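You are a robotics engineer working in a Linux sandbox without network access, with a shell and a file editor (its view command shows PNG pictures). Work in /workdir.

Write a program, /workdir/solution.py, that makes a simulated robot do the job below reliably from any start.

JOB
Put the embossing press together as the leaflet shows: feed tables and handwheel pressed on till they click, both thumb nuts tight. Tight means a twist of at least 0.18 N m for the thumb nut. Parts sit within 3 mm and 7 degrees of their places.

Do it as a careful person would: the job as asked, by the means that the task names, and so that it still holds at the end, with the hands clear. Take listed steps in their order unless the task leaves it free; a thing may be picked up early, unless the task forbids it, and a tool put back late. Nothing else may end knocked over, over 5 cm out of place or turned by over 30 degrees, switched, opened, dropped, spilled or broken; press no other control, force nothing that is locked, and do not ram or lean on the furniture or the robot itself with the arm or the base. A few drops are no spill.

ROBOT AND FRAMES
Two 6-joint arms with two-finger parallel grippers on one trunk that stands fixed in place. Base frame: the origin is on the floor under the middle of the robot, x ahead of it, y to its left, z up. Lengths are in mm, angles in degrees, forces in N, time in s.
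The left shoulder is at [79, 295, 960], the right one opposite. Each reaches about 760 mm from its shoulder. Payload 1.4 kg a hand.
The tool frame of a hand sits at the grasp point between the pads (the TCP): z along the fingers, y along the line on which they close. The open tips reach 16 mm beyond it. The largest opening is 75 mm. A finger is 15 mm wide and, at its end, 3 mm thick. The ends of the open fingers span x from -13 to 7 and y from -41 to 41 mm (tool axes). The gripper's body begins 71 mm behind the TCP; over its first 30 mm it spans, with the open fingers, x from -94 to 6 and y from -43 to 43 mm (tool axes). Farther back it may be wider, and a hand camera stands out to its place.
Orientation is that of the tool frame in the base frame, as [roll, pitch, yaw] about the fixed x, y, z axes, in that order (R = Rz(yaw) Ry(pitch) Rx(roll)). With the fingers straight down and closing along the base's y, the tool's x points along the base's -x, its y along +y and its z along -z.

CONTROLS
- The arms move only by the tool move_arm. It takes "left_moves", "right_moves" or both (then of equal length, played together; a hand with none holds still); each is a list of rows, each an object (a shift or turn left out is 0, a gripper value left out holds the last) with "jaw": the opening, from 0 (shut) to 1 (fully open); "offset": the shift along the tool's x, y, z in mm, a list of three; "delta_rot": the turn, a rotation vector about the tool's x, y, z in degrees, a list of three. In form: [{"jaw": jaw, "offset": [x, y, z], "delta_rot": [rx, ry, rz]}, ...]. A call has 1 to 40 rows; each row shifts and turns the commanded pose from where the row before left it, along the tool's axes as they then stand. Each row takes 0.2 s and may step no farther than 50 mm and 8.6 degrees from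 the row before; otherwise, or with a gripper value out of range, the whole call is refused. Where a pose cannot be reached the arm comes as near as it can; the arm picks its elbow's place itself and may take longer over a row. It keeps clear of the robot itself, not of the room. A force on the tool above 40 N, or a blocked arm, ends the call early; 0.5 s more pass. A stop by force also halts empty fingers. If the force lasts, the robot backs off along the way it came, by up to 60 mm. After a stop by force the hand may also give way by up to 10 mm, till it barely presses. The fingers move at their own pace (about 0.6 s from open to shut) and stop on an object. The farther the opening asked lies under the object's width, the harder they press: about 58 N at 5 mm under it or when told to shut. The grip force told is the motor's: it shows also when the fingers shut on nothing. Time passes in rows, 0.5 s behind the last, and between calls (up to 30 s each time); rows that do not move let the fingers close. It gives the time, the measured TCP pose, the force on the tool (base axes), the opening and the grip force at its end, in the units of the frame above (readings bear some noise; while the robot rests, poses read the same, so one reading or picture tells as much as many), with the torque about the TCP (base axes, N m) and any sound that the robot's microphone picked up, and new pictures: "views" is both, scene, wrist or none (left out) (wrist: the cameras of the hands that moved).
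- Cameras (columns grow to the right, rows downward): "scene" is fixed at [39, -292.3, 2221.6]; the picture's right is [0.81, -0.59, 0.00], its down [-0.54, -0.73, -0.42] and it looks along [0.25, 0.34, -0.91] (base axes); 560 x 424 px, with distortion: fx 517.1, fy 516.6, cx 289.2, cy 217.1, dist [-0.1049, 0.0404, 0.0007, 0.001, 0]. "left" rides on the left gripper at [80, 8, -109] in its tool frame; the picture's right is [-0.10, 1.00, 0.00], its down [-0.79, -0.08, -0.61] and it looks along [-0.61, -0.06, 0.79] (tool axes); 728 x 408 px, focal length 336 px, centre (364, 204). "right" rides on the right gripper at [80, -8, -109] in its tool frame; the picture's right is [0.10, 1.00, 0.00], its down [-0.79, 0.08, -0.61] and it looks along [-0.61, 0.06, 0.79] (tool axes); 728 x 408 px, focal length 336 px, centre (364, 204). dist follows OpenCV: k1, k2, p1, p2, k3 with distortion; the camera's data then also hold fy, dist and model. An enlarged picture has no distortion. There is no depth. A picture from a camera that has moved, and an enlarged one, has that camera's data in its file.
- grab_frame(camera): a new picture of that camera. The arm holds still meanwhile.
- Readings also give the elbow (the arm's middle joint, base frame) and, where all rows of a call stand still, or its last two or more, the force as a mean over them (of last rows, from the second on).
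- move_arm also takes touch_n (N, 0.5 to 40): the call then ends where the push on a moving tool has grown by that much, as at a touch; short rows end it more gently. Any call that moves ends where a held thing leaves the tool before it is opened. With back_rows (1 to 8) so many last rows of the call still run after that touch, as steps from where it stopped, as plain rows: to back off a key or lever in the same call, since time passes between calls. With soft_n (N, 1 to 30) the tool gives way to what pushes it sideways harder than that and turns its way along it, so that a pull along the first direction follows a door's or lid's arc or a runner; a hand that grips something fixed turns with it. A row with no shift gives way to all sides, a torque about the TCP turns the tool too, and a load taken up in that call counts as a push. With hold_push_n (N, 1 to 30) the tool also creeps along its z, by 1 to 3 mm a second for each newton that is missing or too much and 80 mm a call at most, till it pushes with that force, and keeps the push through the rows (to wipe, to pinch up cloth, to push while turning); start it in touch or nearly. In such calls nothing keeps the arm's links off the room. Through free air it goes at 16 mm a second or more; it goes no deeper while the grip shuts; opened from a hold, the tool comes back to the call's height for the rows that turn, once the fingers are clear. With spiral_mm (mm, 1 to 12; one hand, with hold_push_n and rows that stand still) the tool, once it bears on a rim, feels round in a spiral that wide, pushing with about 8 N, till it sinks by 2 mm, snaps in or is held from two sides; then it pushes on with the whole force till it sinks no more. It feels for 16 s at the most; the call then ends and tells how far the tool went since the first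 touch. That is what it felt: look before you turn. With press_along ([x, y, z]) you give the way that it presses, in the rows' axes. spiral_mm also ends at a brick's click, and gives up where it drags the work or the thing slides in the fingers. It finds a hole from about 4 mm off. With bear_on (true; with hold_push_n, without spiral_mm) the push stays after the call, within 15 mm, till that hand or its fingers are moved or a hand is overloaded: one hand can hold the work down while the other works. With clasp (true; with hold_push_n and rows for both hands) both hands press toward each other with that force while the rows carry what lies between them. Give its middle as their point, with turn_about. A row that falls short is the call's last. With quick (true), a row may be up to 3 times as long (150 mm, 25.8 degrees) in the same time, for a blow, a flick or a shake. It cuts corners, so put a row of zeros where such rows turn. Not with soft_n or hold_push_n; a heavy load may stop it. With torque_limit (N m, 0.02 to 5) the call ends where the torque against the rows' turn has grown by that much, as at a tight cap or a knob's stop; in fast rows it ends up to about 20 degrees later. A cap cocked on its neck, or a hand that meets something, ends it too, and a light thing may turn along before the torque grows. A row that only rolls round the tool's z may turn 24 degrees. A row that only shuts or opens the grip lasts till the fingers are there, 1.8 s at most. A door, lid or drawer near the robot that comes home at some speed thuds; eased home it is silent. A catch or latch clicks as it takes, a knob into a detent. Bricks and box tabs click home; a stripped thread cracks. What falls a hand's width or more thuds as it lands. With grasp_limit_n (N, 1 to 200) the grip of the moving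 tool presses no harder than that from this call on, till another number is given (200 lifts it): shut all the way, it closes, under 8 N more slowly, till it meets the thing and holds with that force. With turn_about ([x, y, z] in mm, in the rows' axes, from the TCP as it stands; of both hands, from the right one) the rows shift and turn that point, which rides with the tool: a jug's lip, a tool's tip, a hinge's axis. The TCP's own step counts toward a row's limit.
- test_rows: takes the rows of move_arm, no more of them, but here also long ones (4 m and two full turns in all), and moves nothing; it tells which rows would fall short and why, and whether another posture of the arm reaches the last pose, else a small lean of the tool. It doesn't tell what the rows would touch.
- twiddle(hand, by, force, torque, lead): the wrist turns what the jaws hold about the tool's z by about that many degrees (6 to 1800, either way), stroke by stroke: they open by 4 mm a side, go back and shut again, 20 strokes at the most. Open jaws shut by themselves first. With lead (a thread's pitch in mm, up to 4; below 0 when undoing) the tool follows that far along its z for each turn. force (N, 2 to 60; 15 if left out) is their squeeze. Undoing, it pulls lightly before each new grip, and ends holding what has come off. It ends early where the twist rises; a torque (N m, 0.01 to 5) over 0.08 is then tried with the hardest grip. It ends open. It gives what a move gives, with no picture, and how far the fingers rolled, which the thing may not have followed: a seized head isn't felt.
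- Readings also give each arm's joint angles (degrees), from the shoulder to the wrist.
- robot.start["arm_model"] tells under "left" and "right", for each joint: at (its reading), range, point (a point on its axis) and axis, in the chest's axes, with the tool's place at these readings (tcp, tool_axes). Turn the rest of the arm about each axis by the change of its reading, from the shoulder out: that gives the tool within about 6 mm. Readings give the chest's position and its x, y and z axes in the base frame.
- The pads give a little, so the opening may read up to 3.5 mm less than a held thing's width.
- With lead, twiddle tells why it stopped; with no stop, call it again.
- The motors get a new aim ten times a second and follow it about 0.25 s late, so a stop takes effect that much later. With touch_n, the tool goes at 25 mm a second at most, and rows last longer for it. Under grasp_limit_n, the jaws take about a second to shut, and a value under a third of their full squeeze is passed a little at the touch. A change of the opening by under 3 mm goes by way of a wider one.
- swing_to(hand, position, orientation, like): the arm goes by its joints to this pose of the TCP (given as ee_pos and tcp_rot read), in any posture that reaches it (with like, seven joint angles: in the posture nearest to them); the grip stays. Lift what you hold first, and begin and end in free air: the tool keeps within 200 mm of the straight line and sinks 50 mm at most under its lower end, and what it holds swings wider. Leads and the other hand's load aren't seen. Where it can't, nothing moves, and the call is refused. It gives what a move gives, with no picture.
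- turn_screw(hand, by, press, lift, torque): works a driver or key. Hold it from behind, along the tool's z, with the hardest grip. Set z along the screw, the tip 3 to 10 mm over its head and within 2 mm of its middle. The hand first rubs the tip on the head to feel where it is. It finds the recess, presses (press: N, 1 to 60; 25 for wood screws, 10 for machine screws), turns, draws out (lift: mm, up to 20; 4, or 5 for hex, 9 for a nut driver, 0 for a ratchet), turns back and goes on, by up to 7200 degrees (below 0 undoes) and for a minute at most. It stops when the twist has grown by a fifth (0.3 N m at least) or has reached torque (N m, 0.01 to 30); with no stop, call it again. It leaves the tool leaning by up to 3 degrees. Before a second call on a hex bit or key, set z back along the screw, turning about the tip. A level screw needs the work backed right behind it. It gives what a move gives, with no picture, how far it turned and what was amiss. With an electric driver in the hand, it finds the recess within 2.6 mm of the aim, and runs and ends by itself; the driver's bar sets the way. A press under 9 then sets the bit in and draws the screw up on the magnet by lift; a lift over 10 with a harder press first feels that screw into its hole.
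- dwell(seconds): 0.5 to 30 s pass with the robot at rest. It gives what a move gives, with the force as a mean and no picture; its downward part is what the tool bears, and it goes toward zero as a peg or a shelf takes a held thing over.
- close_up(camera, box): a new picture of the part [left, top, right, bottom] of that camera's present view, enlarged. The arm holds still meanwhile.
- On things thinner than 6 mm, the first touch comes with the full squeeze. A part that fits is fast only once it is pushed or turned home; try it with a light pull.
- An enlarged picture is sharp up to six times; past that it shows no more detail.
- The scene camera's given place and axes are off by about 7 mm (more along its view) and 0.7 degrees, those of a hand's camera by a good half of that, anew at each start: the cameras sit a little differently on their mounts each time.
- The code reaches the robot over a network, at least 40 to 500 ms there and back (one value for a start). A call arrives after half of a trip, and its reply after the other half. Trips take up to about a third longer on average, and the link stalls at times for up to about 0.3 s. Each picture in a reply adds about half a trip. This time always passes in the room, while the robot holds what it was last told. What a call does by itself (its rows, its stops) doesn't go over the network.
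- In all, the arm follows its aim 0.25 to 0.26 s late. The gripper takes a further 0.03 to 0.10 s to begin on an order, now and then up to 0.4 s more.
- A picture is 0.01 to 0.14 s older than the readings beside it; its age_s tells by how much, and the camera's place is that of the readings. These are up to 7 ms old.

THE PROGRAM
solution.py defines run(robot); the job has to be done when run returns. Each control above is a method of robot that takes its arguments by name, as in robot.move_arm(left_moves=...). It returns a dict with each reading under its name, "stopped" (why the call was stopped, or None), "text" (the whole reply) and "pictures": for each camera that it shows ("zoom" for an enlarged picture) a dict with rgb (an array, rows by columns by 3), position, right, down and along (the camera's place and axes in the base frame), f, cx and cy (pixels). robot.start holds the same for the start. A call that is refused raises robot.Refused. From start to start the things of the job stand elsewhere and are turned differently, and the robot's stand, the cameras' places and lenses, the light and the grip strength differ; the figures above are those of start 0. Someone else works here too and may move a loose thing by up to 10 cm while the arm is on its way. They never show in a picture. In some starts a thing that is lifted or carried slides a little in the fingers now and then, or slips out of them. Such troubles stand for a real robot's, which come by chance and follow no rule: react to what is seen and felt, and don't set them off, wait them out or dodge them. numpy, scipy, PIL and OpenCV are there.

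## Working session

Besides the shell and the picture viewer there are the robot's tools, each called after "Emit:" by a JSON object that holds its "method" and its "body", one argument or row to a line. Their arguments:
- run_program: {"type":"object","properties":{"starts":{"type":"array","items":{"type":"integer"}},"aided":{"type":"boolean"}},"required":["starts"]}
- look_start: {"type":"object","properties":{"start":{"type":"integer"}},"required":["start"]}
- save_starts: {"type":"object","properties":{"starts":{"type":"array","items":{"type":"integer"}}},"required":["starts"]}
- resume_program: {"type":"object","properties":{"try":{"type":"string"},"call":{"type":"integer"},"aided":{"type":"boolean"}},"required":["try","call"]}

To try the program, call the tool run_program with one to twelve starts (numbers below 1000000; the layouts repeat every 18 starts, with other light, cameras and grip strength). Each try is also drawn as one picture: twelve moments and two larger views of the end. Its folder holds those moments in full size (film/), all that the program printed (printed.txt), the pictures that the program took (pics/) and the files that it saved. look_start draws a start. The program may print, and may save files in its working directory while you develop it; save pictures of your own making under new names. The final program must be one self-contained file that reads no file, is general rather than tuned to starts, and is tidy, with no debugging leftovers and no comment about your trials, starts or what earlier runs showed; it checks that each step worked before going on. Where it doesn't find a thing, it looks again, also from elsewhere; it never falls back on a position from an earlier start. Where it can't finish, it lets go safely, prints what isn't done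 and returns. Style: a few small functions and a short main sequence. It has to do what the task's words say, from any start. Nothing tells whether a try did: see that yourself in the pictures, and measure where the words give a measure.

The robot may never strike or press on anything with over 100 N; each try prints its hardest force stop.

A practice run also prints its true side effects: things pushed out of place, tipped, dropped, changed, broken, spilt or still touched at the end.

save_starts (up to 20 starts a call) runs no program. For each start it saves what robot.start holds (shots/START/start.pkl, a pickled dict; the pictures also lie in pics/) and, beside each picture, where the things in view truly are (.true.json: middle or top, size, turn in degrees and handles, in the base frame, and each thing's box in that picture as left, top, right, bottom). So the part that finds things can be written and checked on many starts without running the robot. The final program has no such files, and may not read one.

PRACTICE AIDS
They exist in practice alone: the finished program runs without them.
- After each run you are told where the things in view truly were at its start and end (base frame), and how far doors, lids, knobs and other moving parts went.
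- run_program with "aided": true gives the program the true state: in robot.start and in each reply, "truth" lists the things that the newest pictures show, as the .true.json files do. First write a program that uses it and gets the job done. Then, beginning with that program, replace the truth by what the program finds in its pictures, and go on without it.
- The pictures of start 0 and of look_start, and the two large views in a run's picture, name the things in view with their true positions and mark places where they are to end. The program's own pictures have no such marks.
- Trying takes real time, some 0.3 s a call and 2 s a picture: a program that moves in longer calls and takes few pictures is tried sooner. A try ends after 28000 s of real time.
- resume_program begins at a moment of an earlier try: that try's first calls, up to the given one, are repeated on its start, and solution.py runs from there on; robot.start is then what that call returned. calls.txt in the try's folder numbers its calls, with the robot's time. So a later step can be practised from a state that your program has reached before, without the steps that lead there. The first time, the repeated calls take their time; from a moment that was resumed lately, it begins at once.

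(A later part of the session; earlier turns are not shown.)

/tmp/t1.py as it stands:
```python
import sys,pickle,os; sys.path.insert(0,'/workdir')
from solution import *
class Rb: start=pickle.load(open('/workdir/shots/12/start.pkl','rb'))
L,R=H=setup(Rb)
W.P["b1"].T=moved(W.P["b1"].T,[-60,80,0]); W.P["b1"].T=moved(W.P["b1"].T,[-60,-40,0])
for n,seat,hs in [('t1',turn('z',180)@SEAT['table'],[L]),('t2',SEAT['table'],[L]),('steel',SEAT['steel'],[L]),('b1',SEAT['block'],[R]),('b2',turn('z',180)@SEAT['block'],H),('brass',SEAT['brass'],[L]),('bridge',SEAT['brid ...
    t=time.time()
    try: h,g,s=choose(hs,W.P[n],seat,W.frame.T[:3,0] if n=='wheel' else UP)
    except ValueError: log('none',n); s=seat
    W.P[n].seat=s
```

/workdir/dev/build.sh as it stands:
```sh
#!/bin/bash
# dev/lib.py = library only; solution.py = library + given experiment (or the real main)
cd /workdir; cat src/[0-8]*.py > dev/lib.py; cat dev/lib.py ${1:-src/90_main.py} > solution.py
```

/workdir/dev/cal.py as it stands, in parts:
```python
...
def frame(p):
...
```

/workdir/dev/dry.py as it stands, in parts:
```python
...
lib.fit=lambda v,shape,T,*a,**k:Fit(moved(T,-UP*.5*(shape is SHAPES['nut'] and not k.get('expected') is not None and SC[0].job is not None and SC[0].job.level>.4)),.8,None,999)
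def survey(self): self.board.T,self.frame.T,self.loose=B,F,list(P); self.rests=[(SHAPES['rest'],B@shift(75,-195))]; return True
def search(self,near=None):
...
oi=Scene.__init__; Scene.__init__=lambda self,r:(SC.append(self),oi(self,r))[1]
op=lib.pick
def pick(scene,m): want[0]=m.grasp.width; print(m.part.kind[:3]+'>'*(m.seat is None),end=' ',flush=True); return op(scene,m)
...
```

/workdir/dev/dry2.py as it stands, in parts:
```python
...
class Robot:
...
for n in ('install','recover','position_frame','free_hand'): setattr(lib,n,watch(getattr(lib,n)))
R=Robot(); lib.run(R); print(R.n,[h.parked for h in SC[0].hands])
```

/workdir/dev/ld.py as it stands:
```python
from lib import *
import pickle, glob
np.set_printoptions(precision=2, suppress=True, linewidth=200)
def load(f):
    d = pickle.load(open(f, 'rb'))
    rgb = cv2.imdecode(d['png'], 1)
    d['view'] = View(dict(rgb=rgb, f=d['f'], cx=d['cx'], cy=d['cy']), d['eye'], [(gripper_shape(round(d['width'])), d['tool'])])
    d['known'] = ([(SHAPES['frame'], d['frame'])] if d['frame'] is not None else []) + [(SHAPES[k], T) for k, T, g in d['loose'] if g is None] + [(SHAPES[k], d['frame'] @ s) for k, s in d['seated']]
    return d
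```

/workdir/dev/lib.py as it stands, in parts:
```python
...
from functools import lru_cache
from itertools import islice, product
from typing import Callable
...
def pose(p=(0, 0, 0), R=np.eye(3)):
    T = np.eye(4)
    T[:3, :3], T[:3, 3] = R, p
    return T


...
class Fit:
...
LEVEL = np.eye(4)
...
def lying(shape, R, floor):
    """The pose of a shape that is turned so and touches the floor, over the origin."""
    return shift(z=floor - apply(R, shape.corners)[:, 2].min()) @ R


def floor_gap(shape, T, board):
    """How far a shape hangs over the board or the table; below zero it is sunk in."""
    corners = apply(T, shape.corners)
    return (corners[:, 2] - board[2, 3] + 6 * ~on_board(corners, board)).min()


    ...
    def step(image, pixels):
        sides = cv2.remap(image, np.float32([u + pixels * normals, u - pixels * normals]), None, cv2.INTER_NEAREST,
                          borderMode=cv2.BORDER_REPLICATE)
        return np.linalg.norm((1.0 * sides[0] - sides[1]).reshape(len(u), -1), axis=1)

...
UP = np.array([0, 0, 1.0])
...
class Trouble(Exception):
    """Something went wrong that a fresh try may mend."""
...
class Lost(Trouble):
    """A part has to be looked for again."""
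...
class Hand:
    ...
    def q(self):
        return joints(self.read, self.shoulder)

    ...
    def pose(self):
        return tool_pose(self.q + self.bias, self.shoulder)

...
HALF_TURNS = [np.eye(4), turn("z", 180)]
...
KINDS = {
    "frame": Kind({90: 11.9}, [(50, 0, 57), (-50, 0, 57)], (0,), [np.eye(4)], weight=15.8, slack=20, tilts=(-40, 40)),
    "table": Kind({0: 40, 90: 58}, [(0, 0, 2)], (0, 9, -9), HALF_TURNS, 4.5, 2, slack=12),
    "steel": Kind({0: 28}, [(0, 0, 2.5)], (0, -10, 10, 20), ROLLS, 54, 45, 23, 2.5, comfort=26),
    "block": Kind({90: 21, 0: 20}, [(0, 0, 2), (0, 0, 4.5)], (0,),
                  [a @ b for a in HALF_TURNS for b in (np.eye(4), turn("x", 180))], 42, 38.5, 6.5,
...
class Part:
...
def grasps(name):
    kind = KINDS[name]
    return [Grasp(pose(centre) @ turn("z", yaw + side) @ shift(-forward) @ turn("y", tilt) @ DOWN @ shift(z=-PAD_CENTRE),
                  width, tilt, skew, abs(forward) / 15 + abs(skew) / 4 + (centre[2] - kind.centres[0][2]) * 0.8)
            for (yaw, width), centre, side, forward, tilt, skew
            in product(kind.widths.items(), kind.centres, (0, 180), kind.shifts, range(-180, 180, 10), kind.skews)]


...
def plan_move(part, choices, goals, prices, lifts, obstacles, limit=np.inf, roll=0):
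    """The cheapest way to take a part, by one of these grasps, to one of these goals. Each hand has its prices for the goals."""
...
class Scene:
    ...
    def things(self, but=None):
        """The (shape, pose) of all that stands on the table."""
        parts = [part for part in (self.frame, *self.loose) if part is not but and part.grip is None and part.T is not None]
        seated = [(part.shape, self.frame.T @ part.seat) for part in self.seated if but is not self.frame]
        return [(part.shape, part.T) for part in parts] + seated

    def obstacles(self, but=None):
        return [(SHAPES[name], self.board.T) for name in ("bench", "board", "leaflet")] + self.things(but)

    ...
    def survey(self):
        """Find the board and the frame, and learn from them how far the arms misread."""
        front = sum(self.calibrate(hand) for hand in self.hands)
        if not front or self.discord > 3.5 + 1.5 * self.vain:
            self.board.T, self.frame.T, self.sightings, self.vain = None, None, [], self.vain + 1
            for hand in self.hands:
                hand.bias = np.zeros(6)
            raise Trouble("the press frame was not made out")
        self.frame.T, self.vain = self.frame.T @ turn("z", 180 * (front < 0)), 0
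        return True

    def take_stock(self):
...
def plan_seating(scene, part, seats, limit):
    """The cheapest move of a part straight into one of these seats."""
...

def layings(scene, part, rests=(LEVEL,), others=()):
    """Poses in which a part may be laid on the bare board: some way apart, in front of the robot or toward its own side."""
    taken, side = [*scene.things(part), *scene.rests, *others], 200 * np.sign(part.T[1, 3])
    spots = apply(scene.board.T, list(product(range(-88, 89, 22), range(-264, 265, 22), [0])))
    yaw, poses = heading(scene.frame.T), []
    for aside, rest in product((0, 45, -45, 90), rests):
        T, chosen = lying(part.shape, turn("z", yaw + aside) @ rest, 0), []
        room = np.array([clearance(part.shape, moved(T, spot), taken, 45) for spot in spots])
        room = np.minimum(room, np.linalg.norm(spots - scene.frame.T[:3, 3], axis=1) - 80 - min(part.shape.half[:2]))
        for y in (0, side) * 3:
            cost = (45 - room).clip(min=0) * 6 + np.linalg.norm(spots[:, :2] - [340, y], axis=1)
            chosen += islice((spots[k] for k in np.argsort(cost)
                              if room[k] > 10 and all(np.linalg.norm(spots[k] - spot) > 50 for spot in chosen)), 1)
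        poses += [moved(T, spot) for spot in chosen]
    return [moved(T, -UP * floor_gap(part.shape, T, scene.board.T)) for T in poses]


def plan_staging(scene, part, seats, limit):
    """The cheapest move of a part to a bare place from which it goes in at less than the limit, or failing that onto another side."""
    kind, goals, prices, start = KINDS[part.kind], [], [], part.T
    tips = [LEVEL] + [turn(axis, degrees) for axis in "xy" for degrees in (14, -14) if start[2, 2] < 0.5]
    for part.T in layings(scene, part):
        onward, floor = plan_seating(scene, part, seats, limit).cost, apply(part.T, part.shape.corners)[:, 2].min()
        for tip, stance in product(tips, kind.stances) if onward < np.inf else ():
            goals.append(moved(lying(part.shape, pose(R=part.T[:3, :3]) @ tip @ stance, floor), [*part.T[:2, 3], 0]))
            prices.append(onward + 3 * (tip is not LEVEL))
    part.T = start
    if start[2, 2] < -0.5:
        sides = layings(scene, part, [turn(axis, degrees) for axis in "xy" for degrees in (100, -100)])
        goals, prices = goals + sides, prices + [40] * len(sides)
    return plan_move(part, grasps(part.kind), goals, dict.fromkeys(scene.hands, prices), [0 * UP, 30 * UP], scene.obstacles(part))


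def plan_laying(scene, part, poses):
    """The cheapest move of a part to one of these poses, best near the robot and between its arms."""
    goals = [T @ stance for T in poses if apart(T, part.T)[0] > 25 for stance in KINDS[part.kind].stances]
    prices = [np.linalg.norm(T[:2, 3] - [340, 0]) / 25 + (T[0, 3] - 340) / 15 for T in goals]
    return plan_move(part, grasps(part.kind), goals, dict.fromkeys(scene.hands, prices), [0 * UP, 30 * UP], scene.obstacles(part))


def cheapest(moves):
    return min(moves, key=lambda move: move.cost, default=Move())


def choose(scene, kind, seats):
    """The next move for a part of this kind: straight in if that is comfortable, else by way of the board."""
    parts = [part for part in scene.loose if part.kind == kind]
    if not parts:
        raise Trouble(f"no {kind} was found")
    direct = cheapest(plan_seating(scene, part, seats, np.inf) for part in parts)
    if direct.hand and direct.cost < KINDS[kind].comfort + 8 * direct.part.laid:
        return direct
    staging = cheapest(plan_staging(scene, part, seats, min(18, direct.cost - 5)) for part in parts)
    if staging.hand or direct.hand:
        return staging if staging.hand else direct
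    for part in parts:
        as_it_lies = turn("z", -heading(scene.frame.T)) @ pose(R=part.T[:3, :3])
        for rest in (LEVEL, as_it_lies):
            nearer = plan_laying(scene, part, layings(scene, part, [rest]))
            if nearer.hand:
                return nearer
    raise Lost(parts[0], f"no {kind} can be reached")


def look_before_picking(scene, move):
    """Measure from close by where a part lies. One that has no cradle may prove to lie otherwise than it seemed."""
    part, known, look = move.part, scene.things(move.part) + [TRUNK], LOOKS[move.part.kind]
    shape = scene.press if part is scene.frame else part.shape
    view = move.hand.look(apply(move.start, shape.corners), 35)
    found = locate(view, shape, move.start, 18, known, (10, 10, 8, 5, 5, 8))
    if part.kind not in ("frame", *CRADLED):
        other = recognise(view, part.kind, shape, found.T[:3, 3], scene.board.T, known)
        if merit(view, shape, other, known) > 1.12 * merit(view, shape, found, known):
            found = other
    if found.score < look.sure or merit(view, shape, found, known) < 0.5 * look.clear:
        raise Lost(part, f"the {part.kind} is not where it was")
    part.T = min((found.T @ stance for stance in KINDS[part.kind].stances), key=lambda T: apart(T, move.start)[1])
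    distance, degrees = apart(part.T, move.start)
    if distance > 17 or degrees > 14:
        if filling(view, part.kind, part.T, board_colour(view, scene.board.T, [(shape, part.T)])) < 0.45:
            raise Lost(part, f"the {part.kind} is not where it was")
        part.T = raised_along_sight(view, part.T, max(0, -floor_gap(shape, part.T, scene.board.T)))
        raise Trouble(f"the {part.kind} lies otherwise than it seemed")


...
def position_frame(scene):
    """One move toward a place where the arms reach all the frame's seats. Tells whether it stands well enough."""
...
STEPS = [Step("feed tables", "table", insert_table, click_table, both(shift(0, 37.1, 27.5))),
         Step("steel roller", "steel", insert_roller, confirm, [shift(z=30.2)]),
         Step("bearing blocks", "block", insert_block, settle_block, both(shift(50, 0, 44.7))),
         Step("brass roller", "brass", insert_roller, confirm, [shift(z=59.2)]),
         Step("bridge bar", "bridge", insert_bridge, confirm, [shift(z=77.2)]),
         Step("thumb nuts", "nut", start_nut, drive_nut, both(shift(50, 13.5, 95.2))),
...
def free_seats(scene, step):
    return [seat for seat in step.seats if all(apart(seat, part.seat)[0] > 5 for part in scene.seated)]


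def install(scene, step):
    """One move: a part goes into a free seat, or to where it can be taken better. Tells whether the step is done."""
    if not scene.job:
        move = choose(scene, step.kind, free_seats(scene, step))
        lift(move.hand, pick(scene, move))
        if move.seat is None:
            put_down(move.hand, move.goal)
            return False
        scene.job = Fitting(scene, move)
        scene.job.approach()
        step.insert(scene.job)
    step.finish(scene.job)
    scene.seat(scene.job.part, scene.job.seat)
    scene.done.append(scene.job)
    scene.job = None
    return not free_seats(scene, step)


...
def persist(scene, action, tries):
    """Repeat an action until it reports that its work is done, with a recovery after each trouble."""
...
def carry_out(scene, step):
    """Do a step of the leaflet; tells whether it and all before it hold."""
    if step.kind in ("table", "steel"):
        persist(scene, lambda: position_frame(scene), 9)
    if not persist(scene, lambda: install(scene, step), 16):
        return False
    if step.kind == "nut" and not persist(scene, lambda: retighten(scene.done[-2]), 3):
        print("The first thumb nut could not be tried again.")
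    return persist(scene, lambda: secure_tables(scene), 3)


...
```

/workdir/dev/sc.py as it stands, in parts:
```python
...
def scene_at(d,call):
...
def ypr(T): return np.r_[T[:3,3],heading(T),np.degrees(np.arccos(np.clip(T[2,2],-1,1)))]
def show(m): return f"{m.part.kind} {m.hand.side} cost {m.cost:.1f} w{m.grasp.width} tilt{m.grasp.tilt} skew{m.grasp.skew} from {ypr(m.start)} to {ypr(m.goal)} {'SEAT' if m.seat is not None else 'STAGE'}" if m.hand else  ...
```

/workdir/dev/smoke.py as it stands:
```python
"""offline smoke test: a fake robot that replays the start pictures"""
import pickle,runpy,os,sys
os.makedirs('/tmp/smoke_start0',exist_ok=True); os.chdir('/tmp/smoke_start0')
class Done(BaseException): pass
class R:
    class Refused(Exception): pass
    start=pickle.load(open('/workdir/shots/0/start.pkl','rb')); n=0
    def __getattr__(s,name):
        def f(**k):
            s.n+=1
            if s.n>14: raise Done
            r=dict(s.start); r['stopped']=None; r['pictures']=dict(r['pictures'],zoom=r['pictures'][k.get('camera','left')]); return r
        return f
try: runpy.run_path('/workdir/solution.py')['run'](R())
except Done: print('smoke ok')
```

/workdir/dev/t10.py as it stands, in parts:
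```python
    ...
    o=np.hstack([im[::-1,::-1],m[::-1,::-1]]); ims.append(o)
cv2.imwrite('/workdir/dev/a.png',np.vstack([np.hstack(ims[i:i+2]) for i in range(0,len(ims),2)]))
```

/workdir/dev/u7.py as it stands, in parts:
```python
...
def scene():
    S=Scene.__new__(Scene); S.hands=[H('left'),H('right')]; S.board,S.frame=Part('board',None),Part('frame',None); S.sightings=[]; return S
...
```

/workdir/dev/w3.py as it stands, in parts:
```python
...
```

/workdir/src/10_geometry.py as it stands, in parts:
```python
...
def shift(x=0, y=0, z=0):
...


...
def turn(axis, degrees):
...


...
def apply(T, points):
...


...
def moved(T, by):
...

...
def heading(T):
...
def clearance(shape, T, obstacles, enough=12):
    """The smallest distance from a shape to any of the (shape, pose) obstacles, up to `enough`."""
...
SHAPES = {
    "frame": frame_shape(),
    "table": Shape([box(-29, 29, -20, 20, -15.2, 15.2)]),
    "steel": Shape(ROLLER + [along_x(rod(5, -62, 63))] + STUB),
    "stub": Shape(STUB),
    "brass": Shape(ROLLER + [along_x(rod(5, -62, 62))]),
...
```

```bash
cd /workdir; cat > /tmp/ed6.py <<'E'
import sys; sys.path.insert(0,'/workdir/dev'); from ed import *
sub('''or to where it can be taken better. Tells whether the step is done."""''','''or to where it can be taken better. Tells whether it is in."""''')
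sub('''    return not free_seats(scene, step)
''','''    return True
''')
sub('''    if step.kind in ("table", "steel"):
        persist(scene, lambda: position_frame(scene), 9)
    if not persist(scene, lambda: install(scene, step), 16):
        return False
''','''    for _ in step.seats:
        if step.kind in ("table", "steel"):
            persist(scene, lambda: position_frame(scene), 9)
        if not persist(scene, lambda: install(scene, step), 14):
            return False
''')
E
python3 /tmp/ed6.py; bash dev/build.sh; cat src/[0-9]*.py > dev/lib.py; python3 dev/smoke.py; cd dev; (for s in 9 0 1 2 3 4 5 6 7; do echo "L$s $(timeout 250 python3 dry.py $s 0 | tr '\n' ' ')"; done > /tmp/d1.txt) & (for s in 8 10 11 12 13 14 15 16 17; do echo "L$s $(timeout 250 python3 dry.py $s 0 | tr '\n' ' ')"; done > /tmp/d2.txt); wait; cat /tmp/d1.txt /tmp/d2.txt
```

```text
smoke ok
L9 fra> fra> fra> tab fra> tab ste blo blo bra bri nut nut whe The press is put together. 440 [True, True] 
L0 fra> tab tab fra> ste blo blo bra bri nut nut whe The press is put together. 410 [True, True] 
L1 fra> tab tab ste blo blo bra bri nut nut whe The press is put together. 400 [True, True] 
L2 fra> fra> fra> fra> fra> fra> fra> fra> fra> tab nut> fra> tab fra> ste blo blo> blo bra bri> bri nut nut> nut whe The press is put together. 624 [True, True] 
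L3 nut> fra> tab tab fra> ste blo blo> blo bra bri nut nut whe The press is put together. 455 [True, True] 
L4 fra> tab tab ste blo blo bra bri nut nut whe The press is put together. 413 [True, True] 
L5 fra> tab tab ste blo blo bra bri nut nut whe The press is put together. 414 [True, True] 
L6 fra> tab tab ste blo blo bra bri nut nut whe The press is put together. 399 [True, True] 
L7 blo> fra> tab tab ste blo blo bra bri nut nut whe The press is put together. 416 [True, True] 
L8 fra> tab tab ste blo blo> blo bra bri nut nut whe The press is put together. 410 [True, True] 
L10 fra> tab tab ste blo blo bra bri nut nut whe The press is put together. 401 [True, True] 
L11 fra> tab tab ste blo blo bra bri nut nut whe The press is put together. 401 [True, True] 
L12 fra> tab tab> tab ste blo blo bra bri nut nut> nut whe The press is put together. 431 [True, True] 
L13 fra> tab tab blo> blo> fra> ste blo blo bra bri nut nut whe The press is put together. 440 [True, True] 
L14 fra> tab tab ste blo blo> blo bra bri nut nut whe The press is put together. 418 [True, True] 
L15 fra> tab tab ste blo blo> blo bra bri nut nut> nut whe The press is put together. 419 [True, True] 
L16 fra> tab nut> blo> blo> fra> tab ste blo blo> blo bra bri> bri> bri> bri> bri> bri> bri> bri> bri> bri> bri> bri> bri> bri> Not done: bridge bar, thumb nuts, handwheel. 492 [True, True] 
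L17 tab fra> tab ste blo blo bra bri nut nut whe The press is put together. 400 [True, True] 
```

```bash
cd /workdir/dev; (timeout 550 python3 dry2.py 2 0 | cut -c1-200 | head -14 > /tmp/d1.txt); cat /tmp/d1.txt; timeout 550 python3 dry2.py 16 0 | cut -c1-200 | head -19
```

```text
frame right cost 3.0 w11.9 tilt-30 skew0 from [ 590.    -46.    765.65 -112.      0.  ] to [482.  -36.  766.8 -90.    0. ] STAGE [ 590.    -46.    765.65 -112.      0.  ]
frame right cost 1.1 w11.9 tilt-20 skew0 from [478.56 -34.05 764.5  -90.     0.  ] to [482.  -22.  766.8 -60.    0. ] STAGE [478.56 -34.05 764.5  -90.     0.  ]
frame right cost 1.1 w11.9 tilt-20 skew0 from [477.6 -20.3 764.5 -60.    0. ] to [482.  -36.  766.8 -90.    0. ] STAGE [477.6 -20.3 764.5 -60.    0. ]
frame right cost 1.1 w11.9 tilt-20 skew0 from [478.52 -34.04 764.5  -90.     0.  ] to [482.  -22.  766.8 -60.    0. ] STAGE [478.52 -34.04 764.5  -90.     0.  ]
frame right cost 1.1 w11.9 tilt-20 skew0 from [477.6 -20.3 764.5 -60.    0. ] to [482.  -36.  766.8 -90.    0. ] STAGE [477.6 -20.3 764.5 -60.    0. ]
frame right cost 1.1 w11.9 tilt-20 skew0 from [478.52 -34.04 764.5  -90.     0.  ] to [482.  -22.  766.8 -60.    0. ] STAGE [478.52 -34.04 764.5  -90.     0.  ]
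frame right cost 1.1 w11.9 tilt-20 skew0 from [477.6 -20.3 764.5 -60.    0. ] to [482.  -36.  766.8 -90.    0. ] STAGE [477.6 -20.3 764.5 -60.    0. ]
frame right cost 1.1 w11.9 tilt-20 skew0 from [478.52 -34.03 764.5  -90.     0.  ] to [482.  -22.  766.8 -60.    0. ] STAGE [478.52 -34.03 764.5  -90.     0.  ]
frame right cost 1.1 w11.9 tilt-20 skew0 from [477.6 -20.3 764.5 -60.    0. ] to [482.  -36.  766.8 -90.    0. ] STAGE [477.6 -20.3 764.5 -60.    0. ]
table left cost 2.8 w40 tilt-20 skew0 from [469. 210. 781.  18.   0.] to [441.42 -34.04 792.   -90.     0.  ] SEAT [478.52 -34.04 764.5  -90.     0.  ]
nut left cost 20.6 w27 tilt-10 skew0 from [415.    53.   770.08  50.     0.  ] to [457. 104. 776. -15.   0.] STAGE [478.52 -34.04 764.5  -90.     0.  ]
frame right cost 0.3 w11.9 tilt-10 skew0 from [478.52 -34.04 764.5  -90.     0.  ] to [468.  -22.  766.8 -75.    0. ] STAGE [478.52 -34.04 764.5  -90.     0.  ]
table left cost 4.5 w40 tilt-20 skew0 from [ 419.   -148.    779.    -79.13    9.  ] to [499.86 -10.49 792.   -75.     0.  ] SEAT [464.02 -20.09 764.5  -75.     0.  ]
frame right cost 0.3 w11.9 tilt-10 skew0 from [464.02 -20.09 764.5  -75.     0.  ] to [468.  -78.  766.8 -75.    0. ] STAGE [464.02 -20.09 764.5  -75.     0.  ]
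frame left cost 0.4 w11.9 tilt-10 skew0 from [505.    60.   765.65 -52.     0.  ] to [ 468.    78.   766.8 -105.     0. ] STAGE [505.    60.   765.65 -52.     0.  ]
table left cost 3.0 w58 tilt-10 skew0 from [413. 206. 775. -89.   0.] to [ 499.86   66.49  792.   -105.      0.  ] SEAT [ 464.02   76.09  764.5  -105.      0.  ]
nut left cost 24.2 w27 tilt-30 skew0 from [510.   -84.   776.08 -32.     0.  ] to [457. 204. 776. -15.   0.] STAGE [ 464.02   76.09  764.5  -105.      0.  ]
block right cost 30.7 w20 tilt-30 skew0 from [ 454. -179.  775.   -7.    0.] to [567.     6.   775.15  30.     0.  ] STAGE [ 464.02   76.09  764.5  -105.      0.  ]
block right cost 35.1 w20 tilt-40 skew0 from [619. -38. 775.   6.   0.] to [589.   -38.   775.15  30.     0.  ] STAGE [ 464.02   76.09  764.5  -105.      0.  ]
frame right cost 1.4 w11.9 tilt-20 skew0 from [ 464.02   76.09  764.5  -105.      0.  ] to [468.  -90.  766.8 -75.    0. ] STAGE [ 464.02   76.09  764.5  -105.      0.  ]
table left cost 2.0 w58 tilt10 skew0 from [418.   291.   779.   -96.91   9.  ] to [428.21 -97.7  792.   105.     0.  ] SEAT [464.04 -88.1  764.5  -75.     0.  ]
steel left cost 5.3 w28 tilt-30 skew0 from [551. 240. 780. -90.   0.] to [464.04 -88.1  794.7  -75.     0.  ] SEAT [464.04 -88.1  764.5  -75.     0.  ]
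block left cost 11.4 w21 tilt-30 skew0 from [ 567.      6.    775.15 -150.      0.  ] to [451.1 -39.8 809.2 -75.    0. ] SEAT [464.04 -88.1  764.5  -75.     0.  ]
block left cost 14.4 w21 tilt-50 skew0 from [ 589.    -38.    775.15 -150.      0.  ] to [ 457.   -214.    775.15 -120.      0.  ] STAGE [464.04 -88.1  764.5  -75.     0.  ]
block right cost 3.4 w21 tilt-10 skew0 from [ 457.   -214.    775.15 -120.      0.  ] to [ 476.98 -136.4   809.2   -75.      0.  ] SEAT [464.04 -88.1  764.5  -75.     0.  ]
brass left cost 14.6 w28 tilt-10 skew0 from [616. 240. 780.  90.  12.] to [464.04 -88.1  823.7  105.    24.  ] SEAT [464.04 -88.1  764.5  -75.     0.  ]
bridge right cost 24.8 w43.8 tilt-50 skew-20 from [ 620.   -145.    779.85   90.      0.  ] to [457.   72.  777.6  15.    0. ] STAGE [464.04 -88.1  764.5  -75.     0.  ]
bridge left cost 15.2 w43.8 tilt0 skew0 from [457.   72.  777.6  15.    0. ] to [457.  138.  777.6  15.    0. ] STAGE [464.04 -88.1  764.5  -75.     0.  ]
bridge left cost 13.4 w43.8 tilt0 skew0 from [457.  138.  777.6  15.    0. ] to [457.   72.  777.6  15.    0. ] STAGE [464.04 -88.1  764.5  -75.     0.  ]
bridge left cost 15.2 w43.8 tilt0 skew0 from [457.   72.  777.6  15.    0. ] to [457.  138.  777.6  15.    0. ] STAGE [464.04 -88.1  764.5  -75.     0.  ]
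bridge left cost 13.4 w43.8 tilt0 skew0 from [457.  138.  777.6  15.    0. ] to [457.   72.  777.6  15.    0. ] STAGE [464.04 -88.1  764.5  -75.     0.  ]
bridge left cost 15.2 w43.8 tilt0 skew0 from [457.   72.  777.6  15.    0. ] to [457.  138.  777.6  15.    0. ] STAGE [464.04 -88.1  764.5  -75.     0.  ]
bridge left cost 13.4 w43.8 tilt0 skew0 from [457.  138.  777.6  15.    0. ] to [457.   72.  777.6  15.    0. ] STAGE [464.04 -88.1  764.5  -75.     0.  ]
```

```bash
cd /workdir/dev; timeout 550 python3 dry2.py 16 0 > /dev/null; cat > w10.py <<'E'
from sc import *
import time
B,F,Lo,Se,bias=pickle.load(open('/tmp/dry.pkl','rb'))
S=scene_at('026_start297',100)
for h,b in zip(S.hands,bias): h.bias=b
S.board.T,S.frame.T=B,F; S.loose=[Part(k,T) for k,T in Lo]; S.seated=[Part(k,None,seat=s) for k,s in Se]
S.rests=[(SHAPES['rest'],B@shift(75,-195))]+[(SHAPES[k],B@shift(*o)@turn('z',-90)) for k,o in (('steel',(6,190,14)),('brass',(71,190,14)),('wheel',(-4,-245,24)),('bridge',(75,-195,13)))]
p=[p for p in S.loose if p.kind=='bridge'][0]; seats=STEPS[4].seats; print([(q.kind,ypr(q.T)[:2]) for q in S.loose],ypr(B))
here=p.T; home=B@shift(75,-195,13.85)@turn('z',90); taken=S.things(p)+S.rests
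for p.T in layings(S,p): print(ypr(p.T),round(plan_seating(S,p,seats,np.inf).cost,1),end='; ')
print()
for aside in (0,45,-45,90):
  for x,y in product(range(-88,89,22),range(-264,265,22)):
    T=lying(p.shape,turn('z',heading(F)+aside),0); T=moved(T,apply(B,(x,y,0))); T=moved(T,-UP*floor_gap(p.shape,T,B))
    room=clearance(p.shape,T,taken,45)
    if room<4: continue
    p.T=T; m=plan_seating(S,p,seats,40)
    if m.hand:
        out=[]
        for p.T in (here,home):
            n=plan_move(p,grasps('bridge'),[T@s for s in HALF_TURNS],dict.fromkeys(S.hands,0),[0*UP,30*UP],S.obstacles(p)); out.append(n.hand and (n.hand.side,round(n.cost)))
        print(aside,ypr(T)[:2],'room',round(room),'dist',round(np.linalg.norm((T-F)[:2,3])),m.hand.side,round(m.cost,1),m.grasp.skew,out)
E
python3 w10.py
```

```text
[('bridge', array([457.,  72.])), ('nut', array([457., 204.])), ('nut', array([ 564., -327.])), ('wheel', array([ 541., -195.]))] [545.  50. 766.   0.   0.]
[457.   72.  777.6 -75.    0. ] inf; [457.  314.  777.6 -75.    0. ] inf; [567.   50.  777.6 -75.    0. ] inf; [633.   50.  777.6 -75.    0. ] inf; [501.  116.  777.6 -75.    0. ] inf; [479.   94.  777.6 -30.    0. ] inf; [545.   72.  777.6 -30.    0. ] inf; [611.   28.  777.6 -30.    0. ] inf; [457.  314.  777.6 -30.    0. ] inf; [633.   94.  777.6 -30.    0. ] inf; [523.  138.  777.6 -30.    0. ] inf; [ 457.    72.   777.6 -120.     0. ] inf; [ 479.   314.   777.6 -120.     0. ] inf; [ 633.    50.   777.6 -120.     0. ] inf; [ 479.   138.   777.6 -120.     0. ] inf; [ 567.    72.   777.6 -120.     0. ] inf; [ 633.   116.   777.6 -120.     0. ] inf; [457.   72.  777.6  15.    0. ] inf; [523.   72.  777.6  15.    0. ] inf; [589.   94.  777.6  15.    0. ] inf; [457.  138.  777.6  15.    0. ] inf; [611.   28.  777.6  15.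    0. ] inf; [457.  314.  777.6  15.    0. ] inf; 
0 [457. 116.] room 7 dist 204 right 7.8 0 [('left', 0), ('right', 25)]
45 [457.  50.] room 9 dist 138 right 2.5 0 [('left', 0), ('right', 12)]
45 [457.  72.] room 24 dist 160 right 6.9 0 [('left', 0), ('right', 14)]
45 [457. 116.] room 39 dist 204 right 11.3 20 [('left', 0), None]
45 [457. 138.] room 20 dist 226 right 12.5 20 [('left', 0), None]
45 [479.  50.] room 11 dist 139 right 4.5 0 [('left', 0), ('right', 12)]
45 [501.  28.] room 5 dist 122 right 3.7 0 [('left', 1), ('right', 12)]
45 [501.  50.] room 19 dist 143 right 9.6 0 [('left', 1), ('right', 15)]
45 [523.  28.] room 13 dist 130 right 6.8 0 [('left', 1), ('right', 13)]
45 [545.   6.] room 7 dist 124 right 7.7 0 [('left', 2), ('right', 12)]
```

```bash
cd /workdir; cat > /tmp/ed7.py <<'E'
import sys; sys.path.insert(0,'/workdir/dev'); from ed import *
sub('''def layings(scene, part, rests=(LEVEL,), others=()):''','''def layings(scene, part, rests=(LEVEL,), others=(), count=3):''')
sub('''        for y in (0, side) * 3:''','''        for y in (0, side) * count:''')
sub('''np.linalg.norm(spots[k] - spot) > 50 for spot''','''np.linalg.norm(spots[k] - spot) > 150 / count for spot''')
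sub('''def plan_staging(scene, part, seats, limit):''','''def plan_staging(scene, part, seats, limit, count=3):''')
sub('''    for part.T in layings(scene, part):''','''    for part.T in layings(scene, part, count=count):''')
cut('''def choose(scene, kind, seats):''','''def look_before_picking''','''def detours(scene, part, seats):
    """Moves for a part that has no handy way in: to any place that it goes in from, or just nearer."""
    yield plan_staging(scene, part, seats, 40, count=15)
    for rest in (LEVEL, turn("z", -heading(scene.frame.T)) @ pose(R=part.T[:3, :3])):
        yield plan_laying(scene, part, layings(scene, part, [rest]))


def choose(scene, kind, seats):
    """The next move for a part of this kind: straight in if that is comfortable, else by way of the board."""
    parts = [part for part in scene.loose if part.kind == kind]
    if not parts:
        raise Trouble(f"no {kind} was found")
    direct = cheapest(plan_seating(scene, part, seats, np.inf) for part in parts)
    if direct.hand and direct.cost < KINDS[kind].comfort + 8 * direct.part.laid:
        return direct
    staging = cheapest(plan_staging(scene, part, seats, min(18, direct.cost - 5)) for part in parts)
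    for move in chain([staging, direct], map(cheapest, zip(*(detours(scene, part, seats) for part in parts)))):
        if move.hand:
            return move
    raise Lost(parts[0], f"no {kind} can be reached")


''')
sub('from itertools import islice, product','from itertools import chain, islice, product')
E
python3 /tmp/ed7.py; bash dev/build.sh; cat src/[0-9]*.py > dev/lib.py; python3 dev/smoke.py; cd dev; python3 w3.py & timeout 550 python3 dry2.py 16 0 | cut -c1-200 | tail -8; wait
```

```text
smoke ok
bridge right cost 20.7 w43.8 tilt-50 skew-20 from [ 620.   -145.    779.85   90.      0.  ] to [457.   72.  777.6 -30.    0. ] STAGE [464.04 -88.1  764.5  -75.     0.  ]
bridge right cost 6.9 w43.8 tilt30 skew0 from [457.   72.  777.6 150.    0. ] to [464.04 -88.1  841.7  -75.     0.  ] SEAT [464.04 -88.1  764.5  -75.     0.  ]
nut right cost 3.0 w27 tilt-10 skew0 from [ 564.   -327.    770.08 -179.      0.  ] to [ 490.02 -132.9   859.7   -75.      0.  ] SEAT [464.04 -88.1  764.5  -75.     0.  ]
nut left cost 5.1 w27 tilt0 skew0 from [457. 204. 776. -15.   0.] to [457.  50. 776.  30.   0.] STAGE [464.04 -88.1  764.5  -75.     0.  ]
nut right cost 3.7 w27 tilt-20 skew0 from [457.  50. 776.  30.   0.] to [438.06 -43.3  859.7  105.     0.  ] SEAT [464.04 -88.1  764.5  -75.     0.  ]
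wheel right cost 1.0 w47 tilt10 skew0 from [ 541. -195.  790.  -90.    0.] to [ 483.45 -160.54  794.7   -75.      0.  ] SEAT [464.04 -88.1  764.5  -75.     0.  ]
The press is put together.
517 [True, True]
bridge right cost 28.4 w43.8 tilt-50 skew-20 from [ 637.92 -121.73  778.22   92.26    5.1 ] to [ 477.08 -109.51  776.83  -11.98    0.  ] STAGE 3.0195651054382324
[ 495.71 -196.51  777.11  132.88   91.07] [ 0.34  0.94 -0.02]
block right cost 26.9 w21 tilt-100 skew0 from [ 495.71 -196.51  777.11  -47.12   91.07] to [300.54 115.91 778.51 -47.12  91.07] STAGE 35.84952211380005
[ 501.69 -188.79  772.69  132.61   89.73] [0.33 0.95 0.  ]
no block can be reached 34.57506513595581
[ 495.55 -194.94  777.13  133.26   90.77] [ 0.34  0.94 -0.01]
block right cost 26.9 w21 tilt-100 skew0 from [ 495.55 -194.94  777.13  -46.74   90.77] to [300.54 115.91 778.45 -46.74  90.77] STAGE 35.91969037055969
```

```bash
cd /workdir/dev; cat > w11.py <<'E'
from sc import *
S=scene_at('025_start286',362)
for _ in range(5):
    m=choose(S,'bridge',STEPS[4].seats); print(show(m))
    if m.seat is not None: break
    m.part.T=m.goal; m.part.laid+=1
E
python3 w11.py; python3 - <<'E'
s=open('/workdir/dev/dry.py').read()
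s=s.replace("def survey(self): self.board.T","""off=shift(*rng.normal(0,8,2))
B,F=off@B,off@F
for p in P: p.T=off@p.T
def survey(self):
    for h in self.hands: h.bias=rng.normal(0,1,6)*[.7,.7,.7,2,2,2]
    self.board.T""")
s=s.replace("op=lib.pick","""orf=lib.refind_press
def rp(scene,hand): orf(scene,hand); scene.frame.T=shift(*rng.normal(0,3,2))@scene.frame.T@turn('z',rng.normal(0,1.5))
lib.refind_press=rp
op=lib.pick""")
open('/workdir/dev/dry3.py','w').write(s)
E
(for s in 0 1 2 3 4 5 6 7 8 16 2 ; do echo "L$s $(OMP_NUM_THREADS=1 timeout 300 python3 dry3.py $s 0 $RANDOM 2>&1 | tr '\n' ' ')"; done > /tmp/d1.txt) & (for s in 9 10 11 12 13 14 15 16 17 9 3; do echo "L$s $(OMP_NUM_THREADS=1 timeout 300 python3 dry3.py $s 0 $RANDOM 2>&1 | tr '\n' ' ')"; done > /tmp/d2.txt); wait; cat /tmp/d1.txt /tmp/d2.txt
```

```text
bridge right cost 28.4 w43.8 tilt-50 skew-20 from [ 637.92 -121.73  778.22   92.26    5.1 ] to [ 477.08 -109.51  776.83  -11.98    0.  ] STAGE
bridge left cost 4.5 w43.8 tilt-40 skew0 from [ 477.08 -109.51  776.83  -11.98    0.  ] to [457.95 264.   776.83 -11.98   0.  ] STAGE
bridge left cost 0.3 w43.8 tilt0 skew0 from [457.95 264.   776.83 -11.98   0.  ] to [ 481.41  113.5   844.53 -101.98    0.61] SEAT
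Still running in the background as job /tmp/bash_jobs.1000/f643867a032e (pid 15132).
```

```bash
cat /tmp/d1.txt /tmp/d2.txt
```

```text
L0 fra> tab fra> tab ste blo blo bra bri nut nut whe The press is put together. 410 [True, True] 
L1 fra> tab tab ste blo blo bra bri nut nut whe The press is put together. 399 [True, True] 
L2 fra> fra> fra> tab nut> fra> tab fra> ste blo blo> blo bra bri> bri nut nut whe The press is put together. 517 [True, True] 
L3 nut> fra> tab tab fra> ste blo blo> blo bra bri nut nut whe The press is put together. 455 [True, True] 
L4 fra> tab tab ste blo blo bra bri nut nut whe The press is put together. 425 [True, True] 
L5 fra> tab tab ste blo blo bra bri nut nut whe The press is put together. 397 [True, True] 
L6 fra> tab tab ste blo blo bra bri nut nut whe The press is put together. 393 [True, True] 
L7 blo> fra> tab tab ste blo blo bra bri nut nut whe The press is put together. 439 [True, True] 
L8 fra> tab tab ste blo blo> blo bra bri nut nut whe The press is put together. 408 [True, True] 
L16 fra> tab tab ste blo blo> blo bra bri> bri nut> nut nut> nut whe The press is put together. 477 [True, True] 
L2 fra> tab tab fra> ste blo blo> blo bra bri> bri nut nut whe The press is put together. 452 [True, True] 
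L9 fra> fra> tab fra> tab ste blo blo bra bri nut nut whe The press is put together. 416 [True, True] 
L10 fra> fra> tab tab ste blo blo bra bri nut nut whe The press is put together. 413 [True, True] 
L11 fra> tab tab ste blo blo bra bri nut nut whe The press is put together. 401 [True, True] 
L12 fra> tab tab ste blo blo bra bri nut nut> nut whe The press is put together. 422 [True, True] 
L13 fra> tab tab blo> blo> fra> ste blo blo bra bri nut nut whe The press is put together. 458 [True, True] 
L14 fra> tab tab ste blo blo> blo bra bri nut nut whe The press is put together. 438 [True, True] 
L15 fra> tab tab ste blo blo> blo bra bri nut nut> nut whe The press is put together. 419 [True, True] 
L16 fra> tab nut> blo> blo> fra> tab ste blo blo> blo bra bri> bri nut nut> nut whe The press is put together. 529 [True, True] 
L17 tab fra> tab ste blo blo bra bri nut nut whe The press is put together. 394 [True, True] 
L9 fra> fra> fra> tab fra> tab ste blo blo bra bri nut nut whe The press is put together. 432 [True, True] 
L3 nut> fra> tab tab fra> ste blo 
```

```bash
cd /workdir/dev; python3 - <<'E'
s=open('/workdir/dev/dry3.py').read()
s=s.replace("R=Robot()","""import time,faulthandler
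faulthandler.dump_traceback_later(100,exit=True)
oc=lib.choose
def ch(scene,kind,seats):
    if kind=='brass': print(); sys.exit()
    t=time.time(); 
    try: return oc(scene,kind,seats)
    finally: print(f'({time.time()-t:.0f}s)',end='',flush=True)
lib.choose=ch
R=Robot()""")
open('/workdir/dev/dry4.py','w').write(s)
E
(for k in 1 2 3 4 5 6; do echo "S$k $(OMP_NUM_THREADS=1 python3 dry4.py 3 0 $k 2>&1 | cut -c1-150 | head -24)"; done > /tmp/d1.txt) & (for k in 7 8 9 10 11 12; do echo "S$k $(OMP_NUM_THREADS=1 python3 dry4.py 3 0 $k 2>&1 | cut -c1-150 | head -24)"; done > /tmp/d2.txt); wait; cat /tmp/d1.txt /tmp/d2.txt
```

```text
S1 nut> fra> (1s)tab (0s)tab fra> (0s)ste (1s)blo (10s)blo> (0s)blo 
S2 nut> fra> (1s)tab (0s)tab fra> (0s)ste (0s)blo (8s)blo> (0s)blo 
S3 nut> fra> (1s)tab (0s)tab fra> (0s)ste (1s)blo (32s)Trouble: no block can be reached.
(36s)Timeout (0:01:40)!
Thread 0x00007fe9bca9f780 (most recent call first):
  File "/workdir/dev/lib.py", line 131 in depth
  File "/workdir/dev/lib.py", line 162 in clearance
  File "/workdir/dev/lib.py", line 962 in crowding
  File "/workdir/dev/lib.py", line 975 in roomiest
  File "/workdir/dev/lib.py", line 996 in plan_move
  File "/workdir/dev/lib.py", line 1246 in plan_staging
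  File "/workdir/dev/lib.py", line 1275 in <genexpr>
  File "/workdir/dev/lib.py", line 1257 in cheapest
  File "/workdir/dev/lib.py", line 1275 in choose
  File "/workdir/dev/dry4.py", line 64 in ch
  File "/workdir/dev/lib.py", line 1874 in install
  File "/workdir/dev/dry4.py", line 53 in g
  File "/workdir/dev/lib.py", line 1953 in <lambda>
  File "/workdir/dev/lib.py", line 1931 in persist
  File "/workdir/dev/lib.py", line 1953 in carry_out
  File "/workdir/dev/lib.py", line 1963 in run
  File "/workdir/dev/dry4.py", line 67 in <module>
S4 nut> fra> (1s)tab (0s)tab fra> (0s)ste (1s)blo (9s)blo> (0s)blo 
S5 fra> (1s)tab nut> fra> (0s)tab fra> (0s)ste (1s)blo (7s)blo> (0s)blo 
S6 nut> fra> (1s)tab fra> (0s)tab (0s)ste (1s)blo (9s)blo> (0s)blo 
S7 nut> fra> (1s)tab (0s)tab fra> (0s)ste (1s)blo (10s)blo> (0s)blo 
S8 fra> (1s)tab (0s)tab fra> (0s)ste (1s)blo (9s)blo> (0s)blo 
S9 nut> fra> (1s)tab (0s)tab fra> (0s)ste (1s)blo (8s)blo> (0s)blo 
S10 fra> (1s)tab nut> fra> (0s)tab fra> (0s)ste (1s)blo (8s)blo> (0s)blo 
S11 nut> fra> (1s)tab (0s)tab fra> (0s)ste (1s)blo (9s)blo> (0s)blo 
S12 nut> fra> (1s)tab (0s)tab fra> (0s)ste (1s)blo (9s)blo> (0s)blo 
```

```bash
cd /workdir; bash dev/build.sh; python3 dev/smoke.py; wc solution.py; ls
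```

```text
smoke ok
 1966 12244 95246 solution.py
__pycache__
dev
pics
runs
shots
solution.py
src
start0
```

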